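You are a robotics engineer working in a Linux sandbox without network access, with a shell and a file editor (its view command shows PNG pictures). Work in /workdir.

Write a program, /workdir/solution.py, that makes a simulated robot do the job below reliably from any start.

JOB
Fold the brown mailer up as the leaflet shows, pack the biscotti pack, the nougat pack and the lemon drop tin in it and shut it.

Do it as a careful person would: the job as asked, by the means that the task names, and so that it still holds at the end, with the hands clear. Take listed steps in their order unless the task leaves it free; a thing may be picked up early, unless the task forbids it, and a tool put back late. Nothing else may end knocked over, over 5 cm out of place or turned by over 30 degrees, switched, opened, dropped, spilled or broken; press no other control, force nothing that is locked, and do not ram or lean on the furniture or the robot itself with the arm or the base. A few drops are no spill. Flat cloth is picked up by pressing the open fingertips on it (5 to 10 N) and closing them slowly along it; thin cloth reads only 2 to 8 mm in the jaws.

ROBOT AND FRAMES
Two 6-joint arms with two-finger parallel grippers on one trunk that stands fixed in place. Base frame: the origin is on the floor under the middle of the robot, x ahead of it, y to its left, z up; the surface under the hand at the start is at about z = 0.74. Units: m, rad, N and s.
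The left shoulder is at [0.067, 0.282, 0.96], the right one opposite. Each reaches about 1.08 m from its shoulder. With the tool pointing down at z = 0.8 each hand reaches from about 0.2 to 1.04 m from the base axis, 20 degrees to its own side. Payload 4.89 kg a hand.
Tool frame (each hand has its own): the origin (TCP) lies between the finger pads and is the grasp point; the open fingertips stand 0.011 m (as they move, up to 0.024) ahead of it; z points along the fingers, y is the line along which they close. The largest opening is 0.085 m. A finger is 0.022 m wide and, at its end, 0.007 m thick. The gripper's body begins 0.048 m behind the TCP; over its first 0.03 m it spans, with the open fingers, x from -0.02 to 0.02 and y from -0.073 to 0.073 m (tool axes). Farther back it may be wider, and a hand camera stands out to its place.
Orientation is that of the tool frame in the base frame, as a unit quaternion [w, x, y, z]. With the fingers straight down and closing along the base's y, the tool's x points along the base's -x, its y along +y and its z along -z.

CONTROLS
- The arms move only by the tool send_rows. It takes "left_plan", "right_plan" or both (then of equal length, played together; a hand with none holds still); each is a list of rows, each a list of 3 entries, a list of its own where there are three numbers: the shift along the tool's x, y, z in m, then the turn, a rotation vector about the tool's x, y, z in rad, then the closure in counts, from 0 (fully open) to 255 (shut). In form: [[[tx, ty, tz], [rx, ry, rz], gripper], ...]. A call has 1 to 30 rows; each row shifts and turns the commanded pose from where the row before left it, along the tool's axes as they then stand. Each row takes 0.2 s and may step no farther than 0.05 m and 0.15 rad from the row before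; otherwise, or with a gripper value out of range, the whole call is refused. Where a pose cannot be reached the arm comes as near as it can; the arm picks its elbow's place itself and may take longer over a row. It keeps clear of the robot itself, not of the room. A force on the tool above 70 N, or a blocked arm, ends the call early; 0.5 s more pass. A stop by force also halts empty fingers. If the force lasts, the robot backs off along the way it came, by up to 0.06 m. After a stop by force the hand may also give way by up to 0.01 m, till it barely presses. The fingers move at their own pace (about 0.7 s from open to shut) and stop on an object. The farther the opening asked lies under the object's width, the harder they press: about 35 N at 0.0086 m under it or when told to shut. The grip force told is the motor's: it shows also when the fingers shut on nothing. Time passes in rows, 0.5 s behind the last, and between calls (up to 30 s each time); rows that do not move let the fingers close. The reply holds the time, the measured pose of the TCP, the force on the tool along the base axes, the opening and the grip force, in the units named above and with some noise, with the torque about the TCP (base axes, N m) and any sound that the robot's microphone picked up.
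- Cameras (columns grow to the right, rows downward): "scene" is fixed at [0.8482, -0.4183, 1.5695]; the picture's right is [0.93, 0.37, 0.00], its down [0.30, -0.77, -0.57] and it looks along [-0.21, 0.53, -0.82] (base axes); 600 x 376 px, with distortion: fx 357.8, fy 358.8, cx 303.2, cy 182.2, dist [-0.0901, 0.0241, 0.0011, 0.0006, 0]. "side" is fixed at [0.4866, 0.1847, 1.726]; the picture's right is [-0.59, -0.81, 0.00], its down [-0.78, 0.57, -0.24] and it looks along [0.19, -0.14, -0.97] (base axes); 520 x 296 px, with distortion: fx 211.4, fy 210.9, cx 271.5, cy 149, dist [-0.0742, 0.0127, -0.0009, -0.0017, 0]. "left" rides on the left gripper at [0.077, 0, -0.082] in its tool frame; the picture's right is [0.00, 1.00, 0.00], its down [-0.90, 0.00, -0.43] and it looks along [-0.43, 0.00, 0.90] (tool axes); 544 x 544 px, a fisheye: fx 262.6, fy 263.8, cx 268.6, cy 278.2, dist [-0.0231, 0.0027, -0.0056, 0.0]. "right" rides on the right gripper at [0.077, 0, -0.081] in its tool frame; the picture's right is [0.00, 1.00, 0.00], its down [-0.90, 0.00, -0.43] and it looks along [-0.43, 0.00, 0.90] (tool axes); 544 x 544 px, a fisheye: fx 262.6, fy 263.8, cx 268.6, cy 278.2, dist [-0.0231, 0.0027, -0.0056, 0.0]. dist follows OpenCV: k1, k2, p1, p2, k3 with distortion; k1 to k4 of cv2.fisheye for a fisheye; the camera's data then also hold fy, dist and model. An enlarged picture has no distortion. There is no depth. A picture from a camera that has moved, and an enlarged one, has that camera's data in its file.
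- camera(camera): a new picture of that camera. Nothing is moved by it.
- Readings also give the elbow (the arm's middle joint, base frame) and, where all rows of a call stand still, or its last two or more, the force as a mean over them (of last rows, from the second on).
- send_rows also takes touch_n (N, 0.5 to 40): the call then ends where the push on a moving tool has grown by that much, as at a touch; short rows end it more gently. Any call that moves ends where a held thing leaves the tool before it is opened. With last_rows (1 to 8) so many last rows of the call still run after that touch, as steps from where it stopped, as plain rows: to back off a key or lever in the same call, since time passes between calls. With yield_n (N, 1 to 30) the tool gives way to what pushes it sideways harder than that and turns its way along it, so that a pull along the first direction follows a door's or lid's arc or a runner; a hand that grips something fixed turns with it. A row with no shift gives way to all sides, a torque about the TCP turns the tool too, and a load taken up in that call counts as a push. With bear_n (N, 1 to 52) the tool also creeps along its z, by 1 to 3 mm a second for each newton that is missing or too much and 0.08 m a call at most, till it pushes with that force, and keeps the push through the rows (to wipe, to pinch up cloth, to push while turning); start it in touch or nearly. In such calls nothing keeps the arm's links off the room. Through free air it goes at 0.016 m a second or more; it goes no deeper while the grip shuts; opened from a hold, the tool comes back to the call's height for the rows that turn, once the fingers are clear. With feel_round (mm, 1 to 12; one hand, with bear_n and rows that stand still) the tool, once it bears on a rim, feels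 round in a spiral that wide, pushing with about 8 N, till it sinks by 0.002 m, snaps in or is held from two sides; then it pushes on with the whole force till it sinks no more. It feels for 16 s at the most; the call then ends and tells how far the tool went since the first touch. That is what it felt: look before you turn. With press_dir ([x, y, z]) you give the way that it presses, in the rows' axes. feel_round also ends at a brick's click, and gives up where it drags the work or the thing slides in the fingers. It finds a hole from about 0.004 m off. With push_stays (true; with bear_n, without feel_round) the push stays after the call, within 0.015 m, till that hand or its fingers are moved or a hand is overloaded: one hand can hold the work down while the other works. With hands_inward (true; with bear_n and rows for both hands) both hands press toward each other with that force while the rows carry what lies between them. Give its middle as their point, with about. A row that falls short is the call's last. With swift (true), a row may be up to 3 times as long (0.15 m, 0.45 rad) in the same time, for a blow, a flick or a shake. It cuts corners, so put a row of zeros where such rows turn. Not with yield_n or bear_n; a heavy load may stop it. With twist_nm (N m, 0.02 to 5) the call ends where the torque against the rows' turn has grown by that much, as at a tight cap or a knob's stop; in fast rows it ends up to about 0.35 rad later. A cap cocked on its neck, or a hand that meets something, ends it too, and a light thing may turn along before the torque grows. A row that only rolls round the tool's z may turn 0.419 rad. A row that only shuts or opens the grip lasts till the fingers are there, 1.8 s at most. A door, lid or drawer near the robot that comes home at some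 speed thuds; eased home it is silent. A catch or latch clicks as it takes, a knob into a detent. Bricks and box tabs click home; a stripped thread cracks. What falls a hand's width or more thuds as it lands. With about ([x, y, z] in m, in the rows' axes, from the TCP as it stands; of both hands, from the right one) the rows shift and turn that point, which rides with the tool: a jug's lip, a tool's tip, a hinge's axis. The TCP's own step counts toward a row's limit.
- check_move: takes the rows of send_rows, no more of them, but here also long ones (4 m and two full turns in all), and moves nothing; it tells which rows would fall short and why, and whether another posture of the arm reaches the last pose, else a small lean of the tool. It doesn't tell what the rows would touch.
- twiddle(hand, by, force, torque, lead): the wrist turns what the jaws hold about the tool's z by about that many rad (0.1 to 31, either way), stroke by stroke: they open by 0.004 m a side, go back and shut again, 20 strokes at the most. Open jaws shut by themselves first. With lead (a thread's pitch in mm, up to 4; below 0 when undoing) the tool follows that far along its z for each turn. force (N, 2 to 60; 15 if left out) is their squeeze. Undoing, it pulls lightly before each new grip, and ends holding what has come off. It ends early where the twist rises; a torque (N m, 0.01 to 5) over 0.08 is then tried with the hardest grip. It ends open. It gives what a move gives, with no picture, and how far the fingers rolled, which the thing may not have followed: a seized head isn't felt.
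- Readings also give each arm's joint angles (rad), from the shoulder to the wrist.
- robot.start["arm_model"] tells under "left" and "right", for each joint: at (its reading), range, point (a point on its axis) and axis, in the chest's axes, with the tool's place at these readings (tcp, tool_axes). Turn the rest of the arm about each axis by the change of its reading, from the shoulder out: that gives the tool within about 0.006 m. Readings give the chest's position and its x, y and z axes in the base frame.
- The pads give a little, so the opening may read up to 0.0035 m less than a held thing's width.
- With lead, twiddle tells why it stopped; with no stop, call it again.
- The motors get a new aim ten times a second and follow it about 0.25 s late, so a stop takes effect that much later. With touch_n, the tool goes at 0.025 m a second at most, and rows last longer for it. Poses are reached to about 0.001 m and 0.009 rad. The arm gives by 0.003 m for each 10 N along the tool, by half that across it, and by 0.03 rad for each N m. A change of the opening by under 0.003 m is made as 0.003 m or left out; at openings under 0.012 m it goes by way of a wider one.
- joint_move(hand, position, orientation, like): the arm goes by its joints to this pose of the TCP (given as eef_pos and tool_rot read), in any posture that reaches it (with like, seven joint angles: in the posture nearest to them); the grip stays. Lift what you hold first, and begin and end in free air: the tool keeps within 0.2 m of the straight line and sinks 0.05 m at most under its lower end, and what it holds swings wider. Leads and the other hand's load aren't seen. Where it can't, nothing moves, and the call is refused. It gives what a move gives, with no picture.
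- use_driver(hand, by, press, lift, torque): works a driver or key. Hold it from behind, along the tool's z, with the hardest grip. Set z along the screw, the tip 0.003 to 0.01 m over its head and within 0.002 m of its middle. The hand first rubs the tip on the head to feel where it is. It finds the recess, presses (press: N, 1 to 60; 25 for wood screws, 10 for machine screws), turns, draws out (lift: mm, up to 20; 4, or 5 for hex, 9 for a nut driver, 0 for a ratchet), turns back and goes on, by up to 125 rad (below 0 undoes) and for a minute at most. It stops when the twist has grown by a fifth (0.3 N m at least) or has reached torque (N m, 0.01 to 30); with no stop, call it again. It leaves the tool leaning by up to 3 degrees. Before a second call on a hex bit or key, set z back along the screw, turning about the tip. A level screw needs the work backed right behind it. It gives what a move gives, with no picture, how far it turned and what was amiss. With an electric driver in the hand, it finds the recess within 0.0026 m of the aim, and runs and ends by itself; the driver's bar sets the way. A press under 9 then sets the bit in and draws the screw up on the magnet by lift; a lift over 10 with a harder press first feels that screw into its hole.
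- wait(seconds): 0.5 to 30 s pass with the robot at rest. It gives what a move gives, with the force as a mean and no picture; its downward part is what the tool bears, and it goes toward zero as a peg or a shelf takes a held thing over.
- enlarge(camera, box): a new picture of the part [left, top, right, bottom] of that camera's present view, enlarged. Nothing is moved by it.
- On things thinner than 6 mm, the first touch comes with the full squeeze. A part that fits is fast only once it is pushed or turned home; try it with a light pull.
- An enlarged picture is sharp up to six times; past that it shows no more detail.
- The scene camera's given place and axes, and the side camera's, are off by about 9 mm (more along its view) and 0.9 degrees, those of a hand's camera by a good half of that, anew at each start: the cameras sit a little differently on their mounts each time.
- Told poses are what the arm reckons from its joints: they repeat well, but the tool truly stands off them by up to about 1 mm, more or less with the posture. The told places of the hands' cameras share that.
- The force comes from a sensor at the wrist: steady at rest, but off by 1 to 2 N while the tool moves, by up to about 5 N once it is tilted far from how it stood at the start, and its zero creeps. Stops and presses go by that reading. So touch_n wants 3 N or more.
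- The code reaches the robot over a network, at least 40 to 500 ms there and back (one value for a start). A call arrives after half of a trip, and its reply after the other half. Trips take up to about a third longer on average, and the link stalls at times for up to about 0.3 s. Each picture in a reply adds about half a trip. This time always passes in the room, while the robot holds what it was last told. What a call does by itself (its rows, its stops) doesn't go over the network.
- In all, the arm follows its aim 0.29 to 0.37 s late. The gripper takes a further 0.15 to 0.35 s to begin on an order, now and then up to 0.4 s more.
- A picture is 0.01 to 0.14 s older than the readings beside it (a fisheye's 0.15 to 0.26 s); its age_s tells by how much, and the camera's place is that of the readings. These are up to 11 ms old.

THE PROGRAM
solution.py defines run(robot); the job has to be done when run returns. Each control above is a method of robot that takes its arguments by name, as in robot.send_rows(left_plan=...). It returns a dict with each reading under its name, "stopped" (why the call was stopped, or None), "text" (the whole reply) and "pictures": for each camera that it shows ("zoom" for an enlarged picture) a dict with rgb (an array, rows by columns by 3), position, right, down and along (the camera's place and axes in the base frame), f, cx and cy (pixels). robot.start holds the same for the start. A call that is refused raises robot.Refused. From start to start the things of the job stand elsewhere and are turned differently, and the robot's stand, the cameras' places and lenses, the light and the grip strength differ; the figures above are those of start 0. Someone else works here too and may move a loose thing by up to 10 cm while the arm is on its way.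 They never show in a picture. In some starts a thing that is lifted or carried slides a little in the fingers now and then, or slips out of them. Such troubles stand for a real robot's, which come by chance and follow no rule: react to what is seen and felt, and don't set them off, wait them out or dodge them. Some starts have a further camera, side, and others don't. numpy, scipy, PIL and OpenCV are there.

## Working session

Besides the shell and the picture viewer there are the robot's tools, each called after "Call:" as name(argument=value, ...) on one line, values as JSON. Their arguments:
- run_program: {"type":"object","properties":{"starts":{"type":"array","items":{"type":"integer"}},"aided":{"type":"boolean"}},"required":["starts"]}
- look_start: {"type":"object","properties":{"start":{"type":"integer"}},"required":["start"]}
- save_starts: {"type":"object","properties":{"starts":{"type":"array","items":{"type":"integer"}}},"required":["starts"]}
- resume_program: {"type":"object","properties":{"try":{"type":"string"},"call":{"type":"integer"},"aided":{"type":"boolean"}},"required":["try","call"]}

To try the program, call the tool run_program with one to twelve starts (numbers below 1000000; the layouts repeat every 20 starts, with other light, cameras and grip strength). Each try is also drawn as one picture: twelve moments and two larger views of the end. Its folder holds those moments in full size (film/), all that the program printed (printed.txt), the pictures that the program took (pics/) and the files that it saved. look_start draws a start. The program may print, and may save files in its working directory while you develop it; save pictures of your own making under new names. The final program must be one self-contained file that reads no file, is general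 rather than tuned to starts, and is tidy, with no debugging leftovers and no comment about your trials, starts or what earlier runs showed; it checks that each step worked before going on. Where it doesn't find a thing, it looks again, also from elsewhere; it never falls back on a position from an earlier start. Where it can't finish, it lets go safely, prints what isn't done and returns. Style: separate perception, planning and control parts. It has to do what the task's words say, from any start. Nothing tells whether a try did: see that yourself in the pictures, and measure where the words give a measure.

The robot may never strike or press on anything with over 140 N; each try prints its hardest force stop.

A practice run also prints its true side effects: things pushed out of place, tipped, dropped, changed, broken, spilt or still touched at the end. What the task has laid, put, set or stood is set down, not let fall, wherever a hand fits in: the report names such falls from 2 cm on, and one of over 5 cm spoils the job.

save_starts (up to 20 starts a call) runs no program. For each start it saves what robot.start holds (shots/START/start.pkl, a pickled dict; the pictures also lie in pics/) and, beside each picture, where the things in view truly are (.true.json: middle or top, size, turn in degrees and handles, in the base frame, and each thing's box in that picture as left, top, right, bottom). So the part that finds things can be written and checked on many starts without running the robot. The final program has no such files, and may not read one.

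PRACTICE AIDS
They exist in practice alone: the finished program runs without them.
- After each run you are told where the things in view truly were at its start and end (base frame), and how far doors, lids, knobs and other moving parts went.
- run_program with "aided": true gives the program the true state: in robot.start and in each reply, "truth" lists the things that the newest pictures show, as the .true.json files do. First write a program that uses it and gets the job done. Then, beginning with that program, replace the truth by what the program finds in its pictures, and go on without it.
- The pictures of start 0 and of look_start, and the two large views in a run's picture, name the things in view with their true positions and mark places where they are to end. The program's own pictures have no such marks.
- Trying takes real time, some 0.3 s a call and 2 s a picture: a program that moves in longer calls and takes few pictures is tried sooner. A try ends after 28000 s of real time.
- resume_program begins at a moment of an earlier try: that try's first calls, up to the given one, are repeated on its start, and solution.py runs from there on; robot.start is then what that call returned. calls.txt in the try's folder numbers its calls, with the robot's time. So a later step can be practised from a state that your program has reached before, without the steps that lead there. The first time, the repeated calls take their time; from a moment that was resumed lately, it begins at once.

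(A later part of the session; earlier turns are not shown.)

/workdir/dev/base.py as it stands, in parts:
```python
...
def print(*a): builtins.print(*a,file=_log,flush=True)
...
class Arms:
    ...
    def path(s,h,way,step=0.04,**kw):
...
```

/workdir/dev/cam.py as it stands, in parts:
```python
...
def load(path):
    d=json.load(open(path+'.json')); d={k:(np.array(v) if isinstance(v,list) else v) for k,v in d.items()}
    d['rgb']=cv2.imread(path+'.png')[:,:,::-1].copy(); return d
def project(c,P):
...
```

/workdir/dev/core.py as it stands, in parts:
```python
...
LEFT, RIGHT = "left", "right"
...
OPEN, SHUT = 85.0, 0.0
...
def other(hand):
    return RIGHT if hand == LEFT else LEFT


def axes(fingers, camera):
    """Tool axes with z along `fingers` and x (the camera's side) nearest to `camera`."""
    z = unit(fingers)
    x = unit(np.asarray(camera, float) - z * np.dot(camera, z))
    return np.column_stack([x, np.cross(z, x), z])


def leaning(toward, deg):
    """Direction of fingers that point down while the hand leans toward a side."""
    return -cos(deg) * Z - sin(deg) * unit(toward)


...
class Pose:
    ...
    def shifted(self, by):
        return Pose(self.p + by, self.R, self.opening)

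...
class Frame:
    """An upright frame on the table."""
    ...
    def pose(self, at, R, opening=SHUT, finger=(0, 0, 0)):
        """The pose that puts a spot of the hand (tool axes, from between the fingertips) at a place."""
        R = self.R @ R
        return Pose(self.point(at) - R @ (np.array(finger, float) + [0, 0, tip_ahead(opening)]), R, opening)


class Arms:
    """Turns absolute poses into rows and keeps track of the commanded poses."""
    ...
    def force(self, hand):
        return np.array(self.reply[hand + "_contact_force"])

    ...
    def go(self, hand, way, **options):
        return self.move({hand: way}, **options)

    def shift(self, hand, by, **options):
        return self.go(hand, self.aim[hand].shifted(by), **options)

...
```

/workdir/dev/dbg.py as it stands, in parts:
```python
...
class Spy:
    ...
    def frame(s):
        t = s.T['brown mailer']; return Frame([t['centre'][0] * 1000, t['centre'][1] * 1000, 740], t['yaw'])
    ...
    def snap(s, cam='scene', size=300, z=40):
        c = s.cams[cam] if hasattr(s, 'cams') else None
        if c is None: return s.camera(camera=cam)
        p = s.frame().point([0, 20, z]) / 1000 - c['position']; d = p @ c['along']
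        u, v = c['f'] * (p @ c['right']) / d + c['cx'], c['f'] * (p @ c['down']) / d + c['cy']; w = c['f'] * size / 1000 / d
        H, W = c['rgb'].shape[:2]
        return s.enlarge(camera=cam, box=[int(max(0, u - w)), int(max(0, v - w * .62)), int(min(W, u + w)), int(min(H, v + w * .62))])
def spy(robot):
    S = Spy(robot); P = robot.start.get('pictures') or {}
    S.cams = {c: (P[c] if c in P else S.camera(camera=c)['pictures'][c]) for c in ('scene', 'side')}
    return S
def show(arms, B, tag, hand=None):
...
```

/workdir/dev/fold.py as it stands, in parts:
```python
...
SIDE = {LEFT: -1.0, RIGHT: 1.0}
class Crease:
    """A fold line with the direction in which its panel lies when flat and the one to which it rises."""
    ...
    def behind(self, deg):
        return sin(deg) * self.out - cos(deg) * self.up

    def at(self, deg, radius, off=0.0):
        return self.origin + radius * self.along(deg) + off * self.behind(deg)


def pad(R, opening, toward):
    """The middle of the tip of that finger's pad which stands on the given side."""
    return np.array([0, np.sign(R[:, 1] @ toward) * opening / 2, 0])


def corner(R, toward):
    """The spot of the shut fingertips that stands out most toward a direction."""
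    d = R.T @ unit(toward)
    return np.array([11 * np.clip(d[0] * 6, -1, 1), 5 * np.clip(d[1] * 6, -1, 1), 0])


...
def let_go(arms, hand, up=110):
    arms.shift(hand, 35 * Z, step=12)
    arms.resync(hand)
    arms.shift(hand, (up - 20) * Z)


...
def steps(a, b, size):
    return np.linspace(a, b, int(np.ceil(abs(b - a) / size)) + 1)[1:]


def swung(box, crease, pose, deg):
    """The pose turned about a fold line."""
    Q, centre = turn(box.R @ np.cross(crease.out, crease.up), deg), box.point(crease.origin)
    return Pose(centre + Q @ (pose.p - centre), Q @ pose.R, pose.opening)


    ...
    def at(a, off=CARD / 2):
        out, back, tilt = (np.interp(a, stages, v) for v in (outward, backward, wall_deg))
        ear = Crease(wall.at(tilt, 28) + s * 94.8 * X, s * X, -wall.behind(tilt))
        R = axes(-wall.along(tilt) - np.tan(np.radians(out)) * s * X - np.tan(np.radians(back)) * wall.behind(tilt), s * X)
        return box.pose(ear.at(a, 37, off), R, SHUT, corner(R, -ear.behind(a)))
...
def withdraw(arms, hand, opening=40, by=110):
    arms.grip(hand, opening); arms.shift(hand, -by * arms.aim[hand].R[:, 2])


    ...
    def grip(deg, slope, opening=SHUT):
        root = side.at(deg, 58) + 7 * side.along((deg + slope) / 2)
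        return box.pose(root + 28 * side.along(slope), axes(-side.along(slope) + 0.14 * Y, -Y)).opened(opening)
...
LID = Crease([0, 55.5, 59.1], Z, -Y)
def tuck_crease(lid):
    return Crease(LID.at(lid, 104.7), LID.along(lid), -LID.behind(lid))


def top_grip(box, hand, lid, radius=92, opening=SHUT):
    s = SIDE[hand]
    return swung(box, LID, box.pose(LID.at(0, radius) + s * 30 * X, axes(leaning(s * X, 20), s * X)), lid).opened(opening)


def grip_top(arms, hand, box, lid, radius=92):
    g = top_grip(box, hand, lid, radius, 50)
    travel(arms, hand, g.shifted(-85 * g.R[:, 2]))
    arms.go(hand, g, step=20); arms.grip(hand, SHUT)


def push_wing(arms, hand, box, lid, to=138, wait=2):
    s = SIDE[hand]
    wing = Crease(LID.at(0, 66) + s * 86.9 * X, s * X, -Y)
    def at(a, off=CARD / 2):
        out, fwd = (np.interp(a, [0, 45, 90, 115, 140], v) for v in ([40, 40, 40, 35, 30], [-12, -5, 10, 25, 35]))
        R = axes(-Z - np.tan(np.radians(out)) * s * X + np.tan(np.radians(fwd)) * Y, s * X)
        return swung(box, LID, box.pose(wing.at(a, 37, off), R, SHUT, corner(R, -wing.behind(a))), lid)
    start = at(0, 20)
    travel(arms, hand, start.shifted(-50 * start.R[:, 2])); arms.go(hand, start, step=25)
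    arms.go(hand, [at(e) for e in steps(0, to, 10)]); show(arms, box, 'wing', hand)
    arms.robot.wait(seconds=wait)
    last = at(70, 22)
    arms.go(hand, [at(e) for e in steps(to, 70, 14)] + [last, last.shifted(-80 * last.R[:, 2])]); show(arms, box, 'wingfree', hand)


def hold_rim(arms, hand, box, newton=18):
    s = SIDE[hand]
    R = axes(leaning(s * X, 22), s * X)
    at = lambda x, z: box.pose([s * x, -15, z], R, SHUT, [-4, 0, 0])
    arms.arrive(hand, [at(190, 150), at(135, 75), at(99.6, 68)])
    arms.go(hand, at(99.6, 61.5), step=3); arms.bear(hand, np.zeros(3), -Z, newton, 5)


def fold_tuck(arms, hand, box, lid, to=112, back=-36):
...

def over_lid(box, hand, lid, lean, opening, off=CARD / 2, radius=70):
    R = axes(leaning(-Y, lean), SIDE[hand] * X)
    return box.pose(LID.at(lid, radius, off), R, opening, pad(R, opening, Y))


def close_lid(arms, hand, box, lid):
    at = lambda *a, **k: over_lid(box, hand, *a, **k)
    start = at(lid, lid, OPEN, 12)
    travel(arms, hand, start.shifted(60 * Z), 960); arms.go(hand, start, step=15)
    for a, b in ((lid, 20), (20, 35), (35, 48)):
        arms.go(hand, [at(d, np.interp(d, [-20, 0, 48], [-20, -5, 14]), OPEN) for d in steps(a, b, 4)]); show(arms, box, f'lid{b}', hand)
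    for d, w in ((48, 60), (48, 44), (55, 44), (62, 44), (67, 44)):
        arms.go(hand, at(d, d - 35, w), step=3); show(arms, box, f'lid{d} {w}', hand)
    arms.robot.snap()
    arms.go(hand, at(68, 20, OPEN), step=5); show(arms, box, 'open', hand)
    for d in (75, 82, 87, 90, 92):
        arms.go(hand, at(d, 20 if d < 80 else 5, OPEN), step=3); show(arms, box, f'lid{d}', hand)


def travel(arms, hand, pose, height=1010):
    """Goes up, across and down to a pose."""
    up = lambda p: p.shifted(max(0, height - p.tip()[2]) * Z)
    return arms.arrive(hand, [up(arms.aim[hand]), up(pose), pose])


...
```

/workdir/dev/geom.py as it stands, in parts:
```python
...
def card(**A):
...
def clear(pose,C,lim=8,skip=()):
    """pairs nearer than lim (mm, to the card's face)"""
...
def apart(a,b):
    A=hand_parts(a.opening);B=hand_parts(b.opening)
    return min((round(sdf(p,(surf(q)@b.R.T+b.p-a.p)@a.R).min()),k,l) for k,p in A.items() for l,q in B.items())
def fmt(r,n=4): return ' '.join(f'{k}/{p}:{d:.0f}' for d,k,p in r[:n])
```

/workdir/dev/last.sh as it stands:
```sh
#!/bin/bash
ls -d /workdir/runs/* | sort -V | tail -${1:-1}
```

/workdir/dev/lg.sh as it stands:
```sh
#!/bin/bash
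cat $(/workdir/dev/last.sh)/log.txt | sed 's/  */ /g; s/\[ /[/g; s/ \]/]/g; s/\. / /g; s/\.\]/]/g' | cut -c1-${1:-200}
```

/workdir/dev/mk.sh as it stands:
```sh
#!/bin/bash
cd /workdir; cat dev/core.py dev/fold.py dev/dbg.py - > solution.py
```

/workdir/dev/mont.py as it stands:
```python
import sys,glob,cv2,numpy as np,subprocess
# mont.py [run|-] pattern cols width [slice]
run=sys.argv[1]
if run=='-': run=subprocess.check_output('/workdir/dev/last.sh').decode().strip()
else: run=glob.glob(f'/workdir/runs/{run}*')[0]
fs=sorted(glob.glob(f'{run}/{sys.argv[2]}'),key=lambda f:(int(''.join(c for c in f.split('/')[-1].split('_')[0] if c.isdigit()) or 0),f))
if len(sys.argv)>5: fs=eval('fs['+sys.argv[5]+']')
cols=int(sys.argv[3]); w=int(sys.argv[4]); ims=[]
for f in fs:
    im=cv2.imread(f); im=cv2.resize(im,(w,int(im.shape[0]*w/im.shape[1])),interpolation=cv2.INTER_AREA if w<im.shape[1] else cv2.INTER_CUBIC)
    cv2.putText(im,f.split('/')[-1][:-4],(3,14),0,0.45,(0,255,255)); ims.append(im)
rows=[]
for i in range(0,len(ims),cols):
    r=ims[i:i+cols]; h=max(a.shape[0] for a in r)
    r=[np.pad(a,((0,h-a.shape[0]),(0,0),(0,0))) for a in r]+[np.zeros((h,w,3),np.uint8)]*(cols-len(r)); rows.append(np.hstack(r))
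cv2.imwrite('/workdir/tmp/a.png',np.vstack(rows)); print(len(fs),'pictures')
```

```bash
cd /workdir; dev/lg.sh 200; python3 dev/mont.py - 'pics/*zoom.png' 2 600
```

```text
 5 tuckpinch L[-30.2 94.6 173.8] w3 F[-0.3 -0.2 0] RF[0.3 -3.3 17.5] box[0 0] 0 | b=90 f=89 Lin=86 LlidW=76 Ltop=94 lid=-19 Rin=93 RlidW=76 Rout=90 Rtop=86
 6 tuck L[-30 99.7 151.1] w3 F[0.3 -1.8 5.7] RF[-1.3 -0.8 18.8] box[0 2] -1 | b=87 f=90 Lin=86 LlidW=76 Ltop=94 lid=-30 Rin=93 RlidW=76 Rout=90 Rtop=86 tuck=109
 10 tuckfree L[-51.1 32.5 206.6] w40 F[-0.1 -1.3 -0.4] RF[0.8 0.3 18.5] box[0 2] -1 | b=90 f=90 Lin=86 LlidW=76 Ltop=94 lid=-19 Rin=93 RlidW=76 Rout=90 Rtop=86 tuck=64
 14 lid20 L[0.1 -8.9 123.9] w85 F[-1 1.9 0.5] RF[0.6 0.3 18.4] box[0 0] 0 | b=91 f=90 Lin=86 LlidW=76 Ltop=94 lid=15 Rin=93 RlidW=76 Rout=90 Rtop=86 tuck=64
 15 lid35 L[-0.9 -22.5 114.9] w86 F[-3.2 4.8 7.2] RF[1.1 -0.8 18.3] box[-0 -6] 3 | b=91 f=90 Lin=86 LlidW=76 Ltop=94 lid=23 Rin=86 RlidW=76 Rout=90 Rtop=95 tuck=64
 16 lid48 L[-1.1 -30.4 107.4] w86 F[-5.9 11.9 18.4] RF[2.5 -3.5 16.7] box[-0 -16] 9 | b=91 f=90 Lin=86 LlidW=76 Ltop=95 lid=23 Rin=85 RlidW=76 Rout=90 Rtop=95 tuck=64
 17 lid48 60 L[-1.7 -22.6 110.5] w69 F[-8 2.5 15.1] RF[4.7 -4.9 18.5] box[-0 -21] 11 | b=91 f=90 Lin=86 LlidW=75 Ltop=95 lid=22 Rin=85 RlidW=76 Rout=90 Rtop=95 tuck=62
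 18 lid48 44 L[-2.5 -14.2 113.4] w64 F[-11.9 2.7 13] RF[4.6 -4.9 18.3] box[-0 -21] 11 | b=91 f=90 Lin=86 LlidW=75 Ltop=95 lid=17 Rin=85 RlidW=76 Rout=90 Rtop=95 tuck=67
 19 lid55 44 L[-1.4 -18.7 107.4] w63 F[-6.5 4 19.1] RF[3.8 -4.7 18.5] box[-0 -21] 11 | b=91 f=90 Lin=86 LlidW=75 Ltop=95 lid=23 Rin=86 RlidW=76 Rout=90 Rtop=95 tuck=70
 20 lid62 44 L[-0.9 -17.7 102.7] w60 F[-4.7 18.7 31.4] RF[4.8 -5.7 18.8] box[-0 -21] 11 | b=91 f=90 Lin=85 LlidW=75 Ltop=95 lid=24 Rin=84 RlidW=75 Rout=90 Rtop=96 tuck=78
 21 lid67 44 L[-2.1 -19.7 99.8] w63 F[-10.4 19.9 39.5] RF[2.4 -5.7 18.7] box[-1 -27] 14 | b=91 f=90 Lin=85 LlidW=74 Ltop=96 lid=24 Rin=84 RlidW=73 Rout=90 Rtop=96 tuck=87
 23 open L[-0.9 -38.7 95.9] w86 F[-7.6 19.8 41.6] RF[2.3 -4.5 18] box[-1 -31] 16 | b=91 f=90 Lin=85 LlidW=73 Ltop=95 lid=24 Rin=84 RlidW=73 Rout=90 Rtop=96 tuck=80
 24 lid75 L[-0.6 -39 95.4] w86 F[-10.2 24.2 57] RF[2.3 -4.1 17.4] box[-1 -31] 16 | b=91 f=90 Lin=85 LlidW=73 Ltop=96 lid=24 Rin=84 RlidW=72 Rout=89 Rtop=96 tuck=80
 25 lid82 L[-0.2 -39.3 97.8] w86 F[-9.5 29.8 52.2] RF[2.4 -4.9 17.4] box[-1 -31] 16 | b=91 f=90 Lin=85 LlidW=72 Ltop=96 lid=24 Rin=84 RlidW=72 Rout=89 Rtop=96 tuck=73
 26 lid87 L[-0.5 -38.7 96.3] w86 F[-12 29.5 61.6] RF[2.6 -4.2 17.4] box[-1 -31] 16 | b=91 f=90 Lin=85 LlidW=72 Ltop=95 lid=24 Rin=84 RlidW=71 Rout=89 Rtop=96 tuck=75
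 STOP 27 stopped in row 2 (left hand): the force on the tool passed its limit at 72 N (the readings are from after the stop); the commanded pose is now the measured one
 27 lid90 L[-0.3 -39.2 94.5] w85 F[-1.8 -2.4 2.6] RF[1.1 -1.5 2.9] box[0 -37] 18 | b=91 f=90 Lin=85 LlidW=71 Ltop=95 lid=21 Rin=85 RlidW=71 Rout=90 Rtop=95 tuck=81
 STOP 28 stopped in row 15 (left hand): the force on the tool passed its limit at 71 N (the readings are from after the stop); the commanded pose is now the measured one
 28 lid92 L[0.9 -41.5 93.7] w85 F[-1.9 -2.5 5] RF[0.5 0.1 1.2] box[1 -39] 18 | b=91 f=90 Lin=85 LlidW=71 Ltop=95 lid=22 Rin=85 RlidW=71 Rout=90 Rtop=94 tuck=84
 29 held L[0.9 -41.5 93.7] w85 F[-1.9 -2.5 5] RF[0.5 0.1 1.2] box[1 -39] 18 | b=91 f=90 Lin=85 LlidW=71 Ltop=95 lid=22 Rin=85 RlidW=71 Rout=90 Rtop=94 tuck=84
 33 free L[0.5 -38.1 212.7] w85 F[0.1 -0 -0.6] RF[-0.3 1.4 -1.1] box[1 -41] 19 | b=91 f=90 Lin=85 LlidW=71 Ltop=95 lid=4 Rin=85 RlidW=71 Rout=90 Rtop=94 tuck=64
 36 end L[0.6 -38.3 212.7] w85 F[-0 -0.1 -0.5] RF[-0.7 0.9 -1.1] box[1 -41] 19 | b=91 f=90 Lin=85 LlidW=71 Lout=90 Ltop=95 lid=4 Rin=85 RlidW=71 Rtop=94 tuck=64
4 pictures
```

```bash
cd /workdir
cat > tmp/w.py <<'E'
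exec(open('/workdir/dev/geom.py').read()); exec(open('/workdir/dev/fold.py').read())
box=Frame([0,0,0],0); lid=-19
for hand in (LEFT,):
  s=SIDE[hand]
  wing = Crease(LID.at(0, 66) + s * 86.9 * X, s * X, -Y)
  hold_=top_grip(box,other(hand),lid)
  for a,out,fwd in ((115,35,25),(140,30,35),(150,25,38),(158,25,40),(165,25,40),(158,15,40),(158,30,30),(158,20,50)):
        R = axes(-Z - np.tan(np.radians(out)) * s * X + np.tan(np.radians(fwd)) * Y, s * X)
        p=swung(box, LID, box.pose(wing.at(a, 37, 1.4), R, SHUT, corner(R, -wing.behind(a))), lid)
        C=card(f=90,b=90,fE=90,bE=90,out=90,top=90,**{'in':90},lid=lid,LW=a,RW=76)
        print(a,out,fwd,fmt(clear(p,C,10),6),apart(p,hold_))
E
python3 tmp/w.py
```

```text
115 35 25 tip+/LW:-0 tip-/LW:2 (100, 'tip+', 'tip+')
140 30 35 tip+/LW:-1 tip-/LW:3 (86, 'tip+', 'tip+')
150 25 38 tip+/LW:-1 tip-/LW:3 (81, 'tip+', 'tip+')
158 25 40 tip+/LW:-1 tip-/LW:3 tip+/lid:7 (78, 'tip+', 'tip+')
165 25 40 tip+/LW:-2 tip-/LW:2 tip+/lid:4 tip-/lid:9 (68, 'tip+', 'tip+')
158 15 40 tip+/LW:-1 tip-/LW:3 tip+/lid:8 (77, 'plug', 'outer+')
158 30 30 tip+/LW:-2 tip-/LW:2 tip+/lid:6 outer+/tuck:7 fing+/tuck:10 outer+/lid:10 (76, 'tip+', 'tip+')
158 20 50 tip+/LW:-1 tip-/LW:2 tip+/lid:7 (78, 'tip+', 'tip+')
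```

```bash
cd /workdir; python3 - <<'E'
s=open('dev/fold.py').read()
s=s.replace("def push_wing(arms, hand, box, lid, to=138, wait=2):","def push_wing(arms, hand, box, lid, to=152, wait=7):")
s=s.replace("[0, 45, 90, 115, 140], v) for v in ([40, 40, 40, 35, 30], [-12, -5, 10, 25, 35]))","[0, 45, 90, 115, 140, 160], v) for v in ([40, 40, 40, 35, 30, 24], [-12, -5, 10, 25, 35, 40]))")
s=s.replace("""    last = at(70, 22)
    arms.go(hand, [at(e) for e in steps(to, 70, 14)]""","""    last = at(80, 22)
    arms.go(hand, [at(e) for e in steps(to, 80, 12)]""")
s=s.replace("""        arms.go(hand, [at(d, np.interp(d, [-20, 0, 48], [-20, -5, 14]), OPEN) for d in steps(a, b, 4)]); show(arms, box, f'lid{b}', hand)
""","""        arms.go(hand, [at(d, np.interp(d, [-20, 0, 48], [-20, -5, 14]), OPEN) for d in steps(a, b, 4)]); show(arms, box, f'lid{b}', hand); assert np.linalg.norm(arms.force(hand)) < 15
""")
s=s.replace("""        arms.go(hand, at(d, 20 if d < 80 else 5, OPEN), step=3); show(arms, box, f'lid{d}', hand)""","""        arms.go(hand, at(d, 20 if d < 80 else 5, OPEN), step=3); show(arms, box, f'lid{d}', hand)
        if np.linalg.norm(arms.force(hand)) > 25: break""")
open('dev/fold.py','w').write(s)
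E
dev/mk.sh <<'E'
def run(robot):
    S = spy(robot); A = Arms(S); S.camera(camera='scene'); B = S.frame()
    grip_top(A, RIGHT, B, -19); show(A, B, 'top', RIGHT); A.grip(LEFT, 0)
    push_wing(A, LEFT, B, -19)
    withdraw(A, RIGHT, 40, 100); travel(A, RIGHT, B.pose([250, -20, 270], axes(-Z, X), SHUT))
    grip_top(A, LEFT, B, -19); push_wing(A, RIGHT, B, -19); B = S.frame()
    hold_rim(A, RIGHT, B); show(A, B, 'rim', RIGHT); B = S.frame()
    fold_tuck(A, LEFT, B, -19); S.snap(); B = S.frame()
    close_lid(A, LEFT, B, -19); S.wait(seconds=8); show(A, B, 'held', LEFT); S.snap()
    A.shift(LEFT, 120 * Z, step=10); let_go(A, RIGHT); show(A, B, 'free', LEFT); A.shift(RIGHT, B.R @ [150, -150, 50]); S.wait(seconds=8); S.snap(); show(A, B, 'end', LEFT)
E
```

```text
(no output)
```

Call:
resume_program(try="runs/046_start18", call=226, aided=true)

```text
start 18: the program ran to its end; ended at 584 s after 60 calls; force stops 0; side effects: none; picture: runs/048_start18/film.png
truly, at the start (base frame, m): brown mailer middle [0.635, -0.072, 0.741], turned -94.0 degrees; biscotti pack middle [0.548, 0.277, 0.751], turned -170.0 degrees; brown mailer inside top [0.639, -0.072, 0.743], turned -94.0 degrees; nougat pack middle [0.763, 0.211, 0.749], turned 21.0 degrees; lemon drop tin middle [0.506, -0.341, 0.75], turned -153.0 degrees; brown mailer left inner wall middle [0.648, 0.119, 0.741], turned to 0.0 degrees (shut 90.0, open 0.0); brown mailer left wall top middle [0.646, 0.088, 0.741], turned to 0.0 degrees (shut 90.0, open 0.0); brown mailer right front ear middle [0.545, -0.185, 0.741], turned to -0.0 degrees (shut 90.0, open 0.0); brown mailer left front ear middle [0.561, 0.052, 0.741], turned to -0.0 degrees (shut 90.0, open 0.0); brown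 mailer left outer wall middle [0.643, 0.055, 0.741], turned to -0.0 degrees (shut 90.0, open 0.0); brown mailer right outer wall middle [0.626, -0.199, 0.741], turned to -0.0 degrees (shut 90.0, open 0.0); brown mailer right wall top middle [0.624, -0.231, 0.741], turned to 0.0 degrees (shut 90.0, open 0.0); brown mailer front wall middle [0.552, -0.066, 0.741], turned to 0.0 degrees (shut 90.0, open 0.0); brown mailer right inner wall middle [0.622, -0.263, 0.741], turned to 0.0 degrees (shut 90.0, open 0.0); brown mailer left back ear middle [0.724, 0.041, 0.741], turned to 0.0 degrees (shut 90.0, open 0.0); brown mailer right back ear middle [0.708, -0.196, 0.741], turned to 0.0 degrees (shut 90.0, open 0.0)
truly, at the end (base frame, m): brown mailer middle [0.574, -0.06, 0.741], turned -88.0 degrees; biscotti pack middle [0.571, -0.035, 0.754], turned 92.0 degrees; brown mailer inside top [0.578, -0.06, 0.743], turned -88.0 degrees; nougat pack middle [0.571, -0.035, 0.774], turned -88.0 degrees; lemon drop tin middle [0.575, -0.118, 0.753], turned -60.0 degrees; brown mailer tuck flap middle [0.518, -0.062, 0.854], turned to 52.7 degrees (shut 90.0, open 0.0); brown mailer lid middle [0.585, -0.059, 0.831], turned to 52.7 degrees (shut 90.0, open 0.0); brown mailer right lid wing middle [0.575, -0.147, 0.814], turned to 89.7 degrees (shut 90.0, open 0.0); brown mailer left lid wing middle [0.568, 0.027, 0.814], turned to 89.0 degrees (shut 90.0, open 0.0); brown mailer front wall middle [0.52, -0.062, 0.77], turned to 90.7 degrees (shut 90.0, open 0.0); brown mailer right wall top middle [0.577, -0.155, 0.8], turned to 86.0 degrees (shut 90.0, open 0.0); brown mailer left wall top middle [0.57, 0.035, 0.799], turned to 93.5 degrees (shut 90.0, open 0.0); brown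 mailer left front ear middle [0.54, 0.034, 0.769], turned to 89.5 degrees (shut 90.0, open 0.0); brown mailer right inner wall middle [0.577, -0.151, 0.771], turned to 93.3 degrees (shut 90.0, open 0.0); brown mailer back wall middle [0.627, -0.058, 0.771], turned to 90.9 degrees (shut 90.0, open 0.0); brown mailer right outer wall middle [0.578, -0.158, 0.771], turned to 89.5 degrees (shut 90.0, open 0.0)
truly, parts that move: brown mailer left inner wall turns from 90 (shut) to 0 (open) degrees: 0 at the start, 0 to 85.8 on the way, 85.8 at the end; brown mailer left wall top turns from 90 (shut) to 0 (open) degrees: 0 at the start, 0 to 93.6 on the way, 93.5 at the end; brown mailer right front ear turns from 90 (shut) to 0 (open) degrees: -0 at the start, -0 to -0 on the way, -0 at the end; brown mailer left front ear turns from 90 (shut) to 0 (open) degrees: -0 at the start, -0 to 89.5 on the way, 89.5 at the end; brown mailer left outer wall turns from 90 (shut) to 0 (open) degrees: -0 at the start, -0 to 89.5 on the way, 89.5 at the end; brown mailer right outer wall turns from 90 (shut) to 0 (open) degrees: -0 at the start, -0 to 89.6 on the way, 89.5 at the end; brown mailer right wall top turns from 90 (shut) to 0 (open) degrees: 0 at the start, 0 to 86 on the way, 86 at the end; brown mailer front wall turns from 90 (shut) to 0 (open) degrees: 0 at the start, 0 to 91.2 on the way, 90.7 at the end
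```

```bash
cd /workdir; dev/lg.sh 200 | sed 's/Lin=.. //; s/Rin=.. //; s/[LR]out=.. //g; s/[LR]top=.. *//g; s/L[fb]E=.. //g'; python3 dev/mont.py - 'pics/*zoom.png' 2 600
```

```text
 6 top R[29.8 85.4 145.9] w3 F[0.6 2.1 -1.7] LF[0 0.4 -0.4] box[0 0] 0 | b=89 f=89 lid=-18 
 10 wing L[-65.1 55.7 122.5] w0 F[-1.8 -1.7 -0.3] RF[2.5 2.5 -0.7] box[1 1] 0 | b=90 f=89 LlidW=151 lid=-18 
 12 wingfree L[-174.8 63.1 184.5] w0 F[-0 -0.3 -0.3] RF[1.2 2.3 -0.6] box[1 1] 0 | b=90 f=89 LlidW=89 lid=-18 
 21 wing R[65.5 55.8 121.7] w0 F[1.1 -0.9 -0.9] LF[-2.5 0.7 0.4] box[0 1] 0 | b=90 f=89 LlidW=89 lid=-19 RlidW=152 
 23 wingfree R[174.4 63 184.3] w0 F[0.2 1.1 -2.2] LF[-0.9 0.8 0] box[0 2] 0 | b=90 f=89 LlidW=89 lid=-18 RlidW=90 
 26 rim R[103.4 -15.1 57.7] w0 F[0.1 -3.6 17.3] LF[-0.4 0.5 -0.1] box[0 0] 0 | b=90 f=89 LlidW=89 lid=-18 RlidW=90 
 29 tuckpinch L[-29.7 94.7 175.1] w3 F[-0.7 -0.4 0.2] RF[-0.2 -3.2 17.1] box[0 0] 0 | b=90 f=89 LlidW=89 lid=-19 RlidW=90 
 30 tuck L[-30.1 98.6 151.3] w3 F[2.5 -3.1 3.6] RF[-1.2 -1.1 18.3] box[0 2] 0 | b=86 f=90 LlidW=89 lid=-30 RlidW=90 tuck=109
 34 tuckfree L[-51.7 32.9 207.9] w40 F[-0 -0.8 -0.2] RF[-0.2 -0.6 18] box[0 2] 0 | b=90 f=90 LlidW=89 lid=-19 RlidW=90 tuck=64
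 38 lid20 L[0.6 -9 123.6] w85 F[-0.9 2 0.5] RF[0 0.3 18.8] box[0 0] 0 | b=91 f=90 LlidW=89 lid=15 RlidW=90 tuck=64
 39 lid35 L[0.6 -24.5 112] w85 F[-0.7 2.2 2.7] RF[0 0.4 18.7] box[0 0] 0 | b=91 f=90 LlidW=89 lid=29 RlidW=90 tuck=64
 40 lid48 L[0.5 -36.1 98.2] w85 F[0.9 2 2.6] RF[0 0.4 18.7] box[0 0] 0 | b=91 f=90 LlidW=89 lid=42 RlidW=90 tuck=64
 41 lid48 60 L[0.5 -22.2 104.7] w66 F[-1.9 5.3 4.8] RF[0.1 0.2 18.5] box[-0 -1] 0 | b=91 f=90 LlidW=89 lid=37 RlidW=90 tuck=78
 42 lid48 44 L[0.5 -14.1 109.3] w62 F[-0.3 6.7 5.7] RF[0.1 -0.3 18.6] box[-0 -1] 0 | b=91 f=90 LlidW=89 lid=31 RlidW=90 tuck=86
 43 lid55 44 L[0.6 -19.9 101] w62 F[1.6 7 7.3] RF[-0 -0.4 18.8] box[-0 -1] 0 | b=91 f=90 LlidW=89 lid=38 RlidW=90 tuck=86
 44 lid62 44 L[0.6 -24.4 91.9] w62 F[0.2 5.3 9.4] RF[0.1 -0 18.5] box[-0 -1] 0 | b=91 f=90 LlidW=89 lid=45 RlidW=90 tuck=87
 45 lid67 44 L[0.6 -27.2 85.2] w62 F[0.3 3.6 10.6] RF[0 0.2 18.7] box[-0 -1] 0 | b=91 f=90 LlidW=89 lid=50 RlidW=90 tuck=86
 47 open L[0.6 -48.1 73.1] w85 F[0.9 1 2.6] RF[0.2 -0.1 18.6] box[-0 -1] 0 | b=91 f=90 LlidW=89 lid=63 RlidW=90 tuck=64
 48 lid75 L[0.6 -51.6 65] w85 F[-0.2 -0.2 2.9] RF[0.1 -0.1 18.6] box[-0 -1] 0 | f=90 LlidW=89 lid=71 RlidW=90 tuck=64
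 49 lid82 L[0.6 -55.6 66.9] w85 F[1 1.7 2.2] RF[0.2 -0.2 18.7] box[-0 -1] 0 | f=90 LlidW=89 lid=79 RlidW=90 tuck=64
 50 lid87 L[0.7 -56.4 61.8] w85 F[0.1 0.1 3.4] RF[0.1 -0 18.6] box[-0 -1] 0 | f=90 LlidW=89 lid=84 RlidW=90 tuck=62
 51 lid90 L[0.7 -56 60] w86 F[-0.9 1.1 7.1] RF[-0 -0.1 18.8] box[-0 -1] 0 | f=90 LlidW=89 lid=85 RlidW=90 tuck=55
 52 lid92 L[0.7 -55.1 59.1] w86 F[-1.5 1.7 9.5] RF[0.2 0.2 18.5] box[-0 -1] 0 | f=91 LlidW=89 lid=86 RlidW=90 tuck=53
 53 held L[0.7 -55.1 59.1] w86 F[-1.5 1.7 9.5] RF[0.2 0.2 18.5] box[-0 -1] 0 | f=91 LlidW=89 lid=86 RlidW=90 tuck=53
 57 free L[0.3 -56.5 174.5] w85 F[-0.1 -0.1 -0.5] RF[-0.3 1.4 -1.2] box[-0 -1] 0 | f=91 LlidW=89 lid=53 RlidW=90 tuck=53
 60 end L[0.3 -56.6 174.6] w85 F[-0.2 -0.1 -0.5] RF[-0.2 0.9 -1.6] box[-0 -1] 0 | b=91 f=91 LlidW=89 lid=53 RlidW=90 tuck=53
4 pictures
```

```bash
cd /workdir
python3 - <<'E'
s=open('dev/fold.py').read()
i=s.index('def over_lid('); j=s.index('def travel(')
s=s[:i]+'''def on_lid(box, hand, lid, lean, opening, radius=80):
    """The pose in which the far fingertip bears on the lid's outside."""
    R = axes(leaning(-Y, lean), SIDE[hand] * X)
    return box.pose(LID.at(lid, radius, -1.0), R, opening, pad(R, opening, Y))


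def astride(box, hand, lid, tuck, opening=None):
    """The pose with one fingertip on the lid and the other on the tuck flap."""
    span = tuck_crease(lid).at(tuck, 32, -1.0) - LID.at(lid, 80, -1.0)
    return on_lid(box, hand, lid, np.degrees(np.arctan2(-span[2], -span[1])), opening or np.linalg.norm(span))


def close_lid(arms, hand, box, lid, tuck):
    at = lambda *a: on_lid(box, hand, *a)
    start = at(lid - 10, -22, OPEN)
    travel(arms, hand, start.shifted(-60 * start.R[:, 2]), 960); arms.go(hand, start, step=15)
    arms.go(hand, [at(d, np.interp(d, [-20, 42], [-22, -18]), OPEN) for d in steps(lid - 10, 42, 5)]); show(arms, box, 'lid42', hand)
    assert np.linalg.norm(arms.force(hand)) < 15
    first = astride(box, hand, 42, tuck - 6)
    arms.go(hand, [astride(box, hand, 42, tuck - 6, w) for w in steps(OPEN, first.opening, 4)]); show(arms, box, 'near', hand)
    for a, b in ((tuck - 6, 85), (85, 114)):
        arms.go(hand, [astride(box, hand, 42, t) for t in steps(a, b, 9)]); show(arms, box, f'tuck{b}', hand)
    for a, b in ((42, 58), (58, 67)):
        arms.go(hand, [astride(box, hand, d, 114) for d in steps(a, b, 3)]); show(arms, box, f'lid{b}', hand)
    arms.robot.snap()
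    w = arms.aim[hand].opening
    arms.go(hand, [at(67 + 4 * k / 8, 42 - 5 * k, w) for k in range(1, 9)]); show(arms, box, 'turned', hand)
    for d in (78, 84, 88, 90, 92):
        arms.go(hand, at(d, 0, w), step=3); show(arms, box, f'lid{d}', hand)
        if np.linalg.norm(arms.force(hand)) > 25: break


'''+s[j:]
open('dev/fold.py','w').write(s)
E
cat > tmp/w.py <<'E'
exec(open('/workdir/dev/geom.py').read()); exec(open('/workdir/dev/fold.py').read())
box=Frame([0,0,0],0); hand=LEFT
R = axes(leaning(X, 22), X); h=box.pose([99.6,-15,60],R,SHUT,[-4,0,0])
for L,t,p in [(-19,64,on_lid(box,hand,-29,-22,85)),(0,64,on_lid(box,hand,0,-21,85)),(20,64,on_lid(box,hand,20,-19,85)),(42,64,on_lid(box,hand,42,-18,85)),(42,64,astride(box,hand,42,58,85)),(42,64,astride(box,hand,42,58,65)),(42,64,astride(box,hand,42,58))]+[(L,t,astride(box,hand,L,t)) for L,t in ((42,85),(42,114),(58,114),(67,114))]+[(71,98,on_lid(box,hand,71,2,30)),(90,90,on_lid(box,hand,90,0,30))]:
        C=card(f=90,b=90,fE=90,bE=90,out=90,top=90,**{'in':90},lid=L,W=89,tuck=t)
        print(L,t,round(p.opening),round(np.degrees(np.arcsin(p.R[1,2]))),fmt(clear(p,C,10),6),apart(p,h))
E
python3 tmp/w.py; grep -c . runs/048_start18/calls.txt; head -3 runs/048_start18/calls.txt
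```

```text
-19 64 85 -22  (73, 'inner-', 'plug')
0 64 85 -21 tip+/lid:-1 tip+/tuck:8 (61, 'plug', 'plug')
20 64 85 -19 tip+/lid:-1 (47, 'plug', 'plug')
42 64 85 -18 tip+/lid:-0 (37, 'plug', 'plug')
42 64 85 -15 tip+/lid:-0 (37, 'plug', 'plug')
42 64 65 -15 tip+/lid:-0 tip-/tuck:9 (40, 'plug', 'plug')
42 64 49 -15 tip+/lid:-0 tip-/tuck:1 (41, 'plug', 'plug')
42 85 41 1 tip-/tuck:-2 tip+/lid:-1 (40, 'plug', 'plug')
42 114 30 21 tip-/tuck:-3 tip+/lid:-1 tip+/tuck:8 (39, 'plug', 'plug')
58 114 30 37 tip-/tuck:-3 tip+/lid:-1 tip+/tuck:8 (55, 'plug', 'plug')
67 114 30 46 tip-/tuck:-3 tip+/lid:-1 tip+/tuck:8 tip-/f:8 (70, 'plug', 'outer+')
71 98 30 2 tip+/lid:-1 tip-/tuck:2 tip-/lid:4 (27, 'plug', 'plug')
90 90 30 0 tip+/lid:-2 tip-/f:-1 tip-/lid:2 tip-/tuck:2 (26, 'plug', 'plug')
286
1 3.3 s send_rows
2 4.7 s send_rows
3 6.4 s send_rows
```

```bash
cd /workdir; python3 - <<'E'
s=open('dev/fold.py').read()
s=s.replace("""    for d in (78, 84, 88, 90, 92):
        arms.go(hand, at(d, 0, w), step=3)""","""    arms.go(hand, [at(72, 0, v) for v in steps(w, 46, 4)])
    for d in (78, 84, 88, 90, 92, 94):
        arms.go(hand, at(d, 0, 46), step=3)""")
open('dev/fold.py','w').write(s)
E
dev/mk.sh <<'E'
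def run(robot):
    S = spy(robot); A = Arms(S); B = S.frame(); A.aim[RIGHT].opening = 0
    close_lid(A, LEFT, B, -19, 64); S.wait(seconds=8); show(A, B, 'held', LEFT); S.snap()
    A.shift(LEFT, 120 * Z, step=10); let_go(A, RIGHT); show(A, B, 'free', LEFT); A.shift(RIGHT, B.R @ [150, -150, 50]); S.wait(seconds=8); S.snap(); show(A, B, 'end', LEFT)
E
cat > dev/lg2.sh <<'E'
#!/bin/bash
/workdir/dev/lg.sh ${1:-200} | sed 's/Lin=.. //; s/Rin=.. //; s/[LR]out=.. //g; s/[LR]top=.. *//g; s/L[fb]E=.. //g'
E
chmod +x dev/lg2.sh
```

```text
(no output)
```

Call:
resume_program(try="runs/048_start18", call=260, aided=true)

```text
start 18: the program ran to its end; ended at 586 s after 27 calls; force stops 0; side effects: none; picture: runs/049_start18/film.png
truly, at the start (base frame, m): brown mailer middle [0.635, -0.072, 0.741], turned -94.0 degrees; biscotti pack middle [0.548, 0.277, 0.751], turned -170.0 degrees; brown mailer inside top [0.639, -0.072, 0.743], turned -94.0 degrees; nougat pack middle [0.763, 0.211, 0.749], turned 21.0 degrees; lemon drop tin middle [0.506, -0.341, 0.75], turned -153.0 degrees; brown mailer left inner wall middle [0.648, 0.119, 0.741], turned to 0.0 degrees (shut 90.0, open 0.0); brown mailer left wall top middle [0.646, 0.088, 0.741], turned to 0.0 degrees (shut 90.0, open 0.0); brown mailer right front ear middle [0.545, -0.185, 0.741], turned to -0.0 degrees (shut 90.0, open 0.0); brown mailer left front ear middle [0.561, 0.052, 0.741], turned to -0.0 degrees (shut 90.0, open 0.0); brown mailer left outer wall middle [0.643, 0.055, 0.741], turned to -0.0 degrees (shut 90.0, open 0.0); brown mailer right outer wall middle [0.626, -0.199, 0.741], turned to -0.0 degrees (shut 90.0, open 0.0); brown mailer right wall top middle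 [0.624, -0.231, 0.741], turned to 0.0 degrees (shut 90.0, open 0.0); brown mailer front wall middle [0.552, -0.066, 0.741], turned to 0.0 degrees (shut 90.0, open 0.0); brown mailer right inner wall middle [0.622, -0.263, 0.741], turned to 0.0 degrees (shut 90.0, open 0.0); brown mailer left back ear middle [0.724, 0.041, 0.741], turned to 0.0 degrees (shut 90.0, open 0.0); brown mailer right back ear middle [0.708, -0.196, 0.741], turned to 0.0 degrees (shut 90.0, open 0.0)
truly, at the end (base frame, m): brown mailer middle [0.574, -0.06, 0.741], turned -88.0 degrees; biscotti pack middle [0.571, -0.035, 0.754], turned 92.0 degrees; brown mailer inside top [0.578, -0.06, 0.743], turned -88.0 degrees; nougat pack middle [0.572, -0.035, 0.774], turned -88.0 degrees; lemon drop tin middle [0.575, -0.118, 0.753], turned -60.0 degrees; brown mailer lid middle [0.574, -0.06, 0.797], turned to 91.2 degrees (shut 90.0, open 0.0); brown mailer front wall middle [0.52, -0.062, 0.77], turned to 89.2 degrees (shut 90.0, open 0.0); brown mailer tuck flap middle [0.523, -0.062, 0.769], turned to 88.3 degrees (shut 90.0, open 0.0); brown mailer right wall top middle [0.578, -0.155, 0.8], turned to 86.0 degrees (shut 90.0, open 0.0); brown mailer left wall top middle [0.571, 0.035, 0.799], turned to 93.5 degrees (shut 90.0, open 0.0); brown mailer left lid wing middle [0.572, 0.028, 0.776], turned to 89.0 degrees (shut 90.0, open 0.0); brown mailer right lid wing middle [0.578, -0.147, 0.776], turned to 89.7 degrees (shut 90.0, open 0.0); brown mailer back wall middle [0.627, -0.058, 0.771], turned to 91.2 degrees (shut 90.0, open 0.0); brown mailer right inner wall middle [0.578, -0.151, 0.771], turned to 93.3 degrees (shut 90.0, open 0.0); brown mailer left inner wall middle [0.571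, 0.032, 0.771], turned to 85.8 degrees (shut 90.0, open 0.0); brown mailer left outer wall middle [0.57, 0.039, 0.771], turned to 89.5 degrees (shut 90.0, open 0.0)
truly, parts that move: brown mailer left inner wall turns from 90 (shut) to 0 (open) degrees: 0 at the start, 0 to 85.8 on the way, 85.8 at the end; brown mailer left wall top turns from 90 (shut) to 0 (open) degrees: 0 at the start, 0 to 93.6 on the way, 93.5 at the end; brown mailer right front ear turns from 90 (shut) to 0 (open) degrees: -0 at the start, -0 to -0 on the way, -0 at the end; brown mailer left front ear turns from 90 (shut) to 0 (open) degrees: -0 at the start, -0 to -0 on the way, -0 at the end; brown mailer left outer wall turns from 90 (shut) to 0 (open) degrees: -0 at the start, -0 to 89.5 on the way, 89.5 at the end; brown mailer right outer wall turns from 90 (shut) to 0 (open) degrees: -0 at the start, -0 to 89.5 on the way, 89.5 at the end; brown mailer right wall top turns from 90 (shut) to 0 (open) degrees: 0 at the start, 0 to 86 on the way, 86 at the end; brown mailer front wall turns from 90 (shut) to 0 (open) degrees: 0 at the start, 0 to 89.5 on the way, 89.2 at the end
```

```bash
cd /workdir; dev/lg2.sh;  python3 dev/mont.py - 'pics/*zoom.png' 2 500 -2:
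```

```text
 5 lid42 L[-0.2 -39.3 131.7] w85 F[0.5 1.9 2.4] RF[-0.3 -0.9 18.7] box[0 0] 0 | b=91 f=90 LlidW=89 lid=40 RlidW=90 tuck=64
 6 near L[-0.1 -22.4 124.8] w49 F[0.5 0.4 2.1] RF[-0.7 -0.7 18.6] box[-0 -1] 0 | b=91 f=90 LlidW=89 lid=40 RlidW=90 tuck=65
 7 tuck85 L[0.3 -19.9 119.1] w42 F[-0.5 -0.8 2.1] RF[-0.5 -0.4 18.1] box[-0 -1] 0 | b=91 f=90 LlidW=89 lid=42 RlidW=90 tuck=87
 8 tuck114 L[0.2 -14.5 114.5] w30 F[0.6 -4.1 4.4] RF[-0.5 -0.2 18] box[-0 -1] 0 | b=91 f=90 LlidW=89 lid=43 RlidW=90 tuck=119
 9 lid58 L[0.4 -26 93.3] w31 F[-0.3 -4.8 4.4] RF[-0.5 -0.1 17.8] box[-0 -1] 0 | b=91 f=90 LlidW=89 lid=57 RlidW=90 tuck=119
 10 lid67 L[0.3 -30.6 79.9] w31 F[0.1 -3.5 2.8] RF[-0.6 0.1 18.2] box[-0 -1] 0 | b=91 f=90 LlidW=89 lid=66 RlidW=90 tuck=118
 STOP 12 stopped in row 9 (left hand): the held thing left the tool; the commanded pose is now the measured one
 12 turned L[0 -34.8 84] w30 F[0.2 0.9 1.8] RF[-0.5 -0.4 18.2] box[-0 -1] 0 | b=90 f=90 LlidW=89 lid=70 RlidW=90 tuck=102
 14 lid78 L[0.1 -45.7 75.7] w46 F[-1.9 1.2 2.4] RF[-0.4 -0.1 18.2] box[-0 -1] 0 | b=91 f=89 LlidW=89 lid=77 RlidW=90 tuck=100
 15 lid84 L[-0.1 -46.8 67.4] w46 F[-0.4 -0.5 2.4] RF[-0.5 -0.3 18.4] box[-0 -1] 0 | b=91 f=89 LlidW=89 lid=84 RlidW=90 tuck=96
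 16 lid88 L[-0.3 -47.5 61.7] w46 F[-0.4 0.4 3] RF[-0.6 -0.1 18.1] box[-0 -1] 0 | b=91 f=89 LlidW=89 lid=88 RlidW=90 tuck=92
 17 lid90 L[-0.1 -47.3 58.6] w46 F[0.1 0.9 2.3] RF[-0.5 -0.4 18.1] box[-0 -1] 0 | b=91 f=89 LlidW=89 lid=90 RlidW=90 tuck=89
 18 lid92 L[-0 -47.5 57.3] w46 F[-0.8 0.1 6] RF[-0.5 0.1 17.8] box[-0 -1] 0 | b=91 f=89 LlidW=89 lid=91 RlidW=90 tuck=88
 19 lid94 L[0 -46.2 56.6] w47 F[-1.4 0.9 9.8] RF[-0.5 0 18.1] box[-0 -1] 0 | b=91 f=89 LlidW=89 lid=91 RlidW=90 tuck=88
 20 held L[0 -46.2 56.6] w47 F[-1.4 0.9 9.8] RF[-0.5 0 18.1] box[-0 -1] 0 | b=91 f=89 LlidW=89 lid=91 RlidW=90 tuck=88
 24 free L[-0.5 -47 172.3] w46 F[-0.2 0.1 -0.4] RF[-0.4 0.9 -1.5] box[-0 -1] 0 | b=91 f=89 LlidW=89 lid=91 RlidW=90 tuck=88
 27 end L[-0.4 -47.2 172.4] w46 F[-0.3 0.2 -0.4] RF[-0.7 0.7 -1.3] box[-0 -1] 0 | b=91 f=89 LlidW=89 lid=91 RlidW=90 tuck=88
2 pictures
```

View /workdir/tmp/a.png

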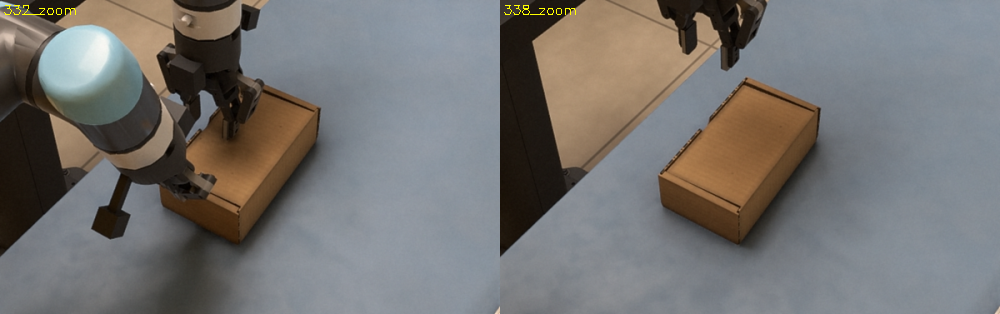

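```bash
cd /workdir; mkdir -p bak; cp dev/fold.py bak/fold_049.py; cp dev/core.py bak/core_049.py
python3 - <<'E'
import json,cv2,numpy as np
for s in range(20):
    T={}
    import glob
    for f in glob.glob(f'shots/{s}/pics/*.true.json'):
        for t in json.load(open(f))['things']: T[t['name']]=t
    b=T['brown mailer']
    print(s,'box',b['centre'][:2],b['yaw'],*[(n[:3],T[n]['centre'][:2],T[n]['yaw']) for n in ('biscotti pack','nougat pack','lemon drop tin') if n in T], 'side' if glob.glob(f'shots/{s}/pics/*side.png') else '')
E
```

```text
0 box [0.639, -0.028] 56.0 ('bis', [0.522, 0.213], 3.0) ('nou', [0.718, 0.262], -99.0) ('lem', [0.705, -0.239], 160.0) side
1 box [0.617, 0.039] -72.0 ('bis', [0.533, 0.36], 177.0) ('nou', [0.751, 0.299], -54.0) ('lem', [0.559, -0.214], 90.0) side
2 box [0.502, 0.026] -93.0 ('bis', [0.548, 0.355], -76.0) ('nou', [0.717, 0.286], 30.0) ('lem', [0.679, -0.187], -62.0) side
3 box [0.543, 0.061] -61.0 ('bis', [0.453, 0.393], -165.0) ('nou', [0.59, 0.364], -154.0) ('lem', [0.591, -0.251], 14.0) side
4 box [0.523, -0.077] -119.0 ('bis', [0.551, 0.314], 87.0) ('nou', [0.737, 0.234], -115.0) ('lem', [0.742, -0.373], 108.0) side
5 box [0.581, 0.019] 59.0 ('bis', [0.532, 0.404], 130.0) ('nou', [0.502, 0.287], -6.0) ('lem', [0.648, -0.183], 89.0) side
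6 box [0.558, -0.014] 10.0 ('bis', [0.36, 0.312], 112.0) ('nou', [0.564, 0.405], 99.0) ('lem', [0.52, -0.301], 175.0) side
7 box [0.612, 0.142] 70.0 ('bis', [0.596, 0.422], -11.0) ('nou', [0.469, 0.418], 94.0) ('lem', [0.513, -0.133], 115.0) side
8 box [0.739, 0.012] -155.0 ('bis', [0.627, 0.322], 53.0) ('nou', [0.826, 0.317], 178.0) ('lem', [0.714, -0.289], 39.0) side
9 box [0.502, -0.081] -96.0 ('bis', [0.502, 0.238], -51.0) ('nou', [0.657, 0.202], -138.0) ('lem', [0.657, -0.325], 26.0) side
10 box [0.526, -0.041] -50.0 ('bis', [0.491, 0.378], 30.0) ('nou', [0.696, 0.211], 180.0) ('lem', [0.677, -0.286], 132.0) side
11 box [0.688, -0.001] -109.0 ('bis', [0.594, 0.445], 137.0) ('nou', [0.833, 0.305], 92.0) ('lem', [0.745, -0.272], -124.0) side
12 box [0.589, 0.145] -87.0 ('bis', [0.762, 0.471], -133.0) ('nou', [0.606, 0.496], -27.0) ('lem', [0.714, -0.056], 91.0) side
13 box [0.665, 0.106] -78.0 ('bis', [0.563, 0.378], 152.0) ('nou', [0.751, 0.323], -141.0) ('lem', [0.615, -0.166], 94.0) side
14 box [0.603, -0.061] -94.0 ('bis', [0.499, 0.212], -28.0) ('nou', [0.679, 0.192], -55.0) ('lem', [0.482, -0.339], 53.0) side
15 box [0.473, -0.095] -105.0 ('bis', [0.702, 0.121], -148.0) ('nou', [0.598, 0.169], -84.0) ('lem', [0.701, -0.291], 170.0) side
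16 box [0.716, -0.027] -110.0 ('bis', [0.734, 0.272], 59.0) ('nou', [0.903, 0.101], 70.0) ('lem', [0.715, -0.319], 74.0) side
17 box [0.564, 0.042] -82.0 ('bis', [0.675, 0.276], 78.0) ('nou', [0.77, 0.226], -71.0) ('lem', [0.57, -0.272], -41.0) side
18 box [0.635, -0.072] -94.0 ('bis', [0.548, 0.277], -170.0) ('nou', [0.763, 0.211], 21.0) ('lem', [0.506, -0.341], -153.0) side
19 box [0.616, -0.067] -93.0 ('bis', [0.58, 0.219], -58.0) ('nou', [0.767, 0.113], 177.0) ('lem', [0.812, -0.312], 165.0) side
```

```bash
cd /workdir; cat > tmp/top.py <<'E'
import sys,json,glob; sys.path.insert(0,'dev'); from cam import *
ims=[]
for s in range(20):
    c=load(f'shots/{s}/pics/000_scene')
    xs=np.arange(1.15,0.2,-0.003); ys=np.arange(0.6,-0.55,-0.003)
    Yg,Xg=np.meshgrid(ys,xs); P=np.stack([Xg,Yg,np.full_like(Xg,.74)],-1)
    uv=project(c,P).astype(np.float32); im=cv2.remap(c['rgb'],uv[...,0],uv[...,1],cv2.INTER_LINEAR)[:,:,::-1].copy()
    for x in (0.4,0.6,0.8): cv2.line(im,(0,int((1.15-x)/.003)),(8,int((1.15-x)/.003)),(0,255,255),1)
    cv2.drawMarker(im,(200,int((1.15-.6)/.003)),(0,0,255),cv2.MARKER_CROSS,8)
    cv2.putText(im,str(s),(4,18),0,.7,(0,255,255),2); ims.append(im)
cv2.imwrite('tmp/a.png',np.vstack([np.hstack(ims[i:i+5]) for i in range(0,20,5)]))
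E
python3 tmp/top.py
```

```text
(no output)
```

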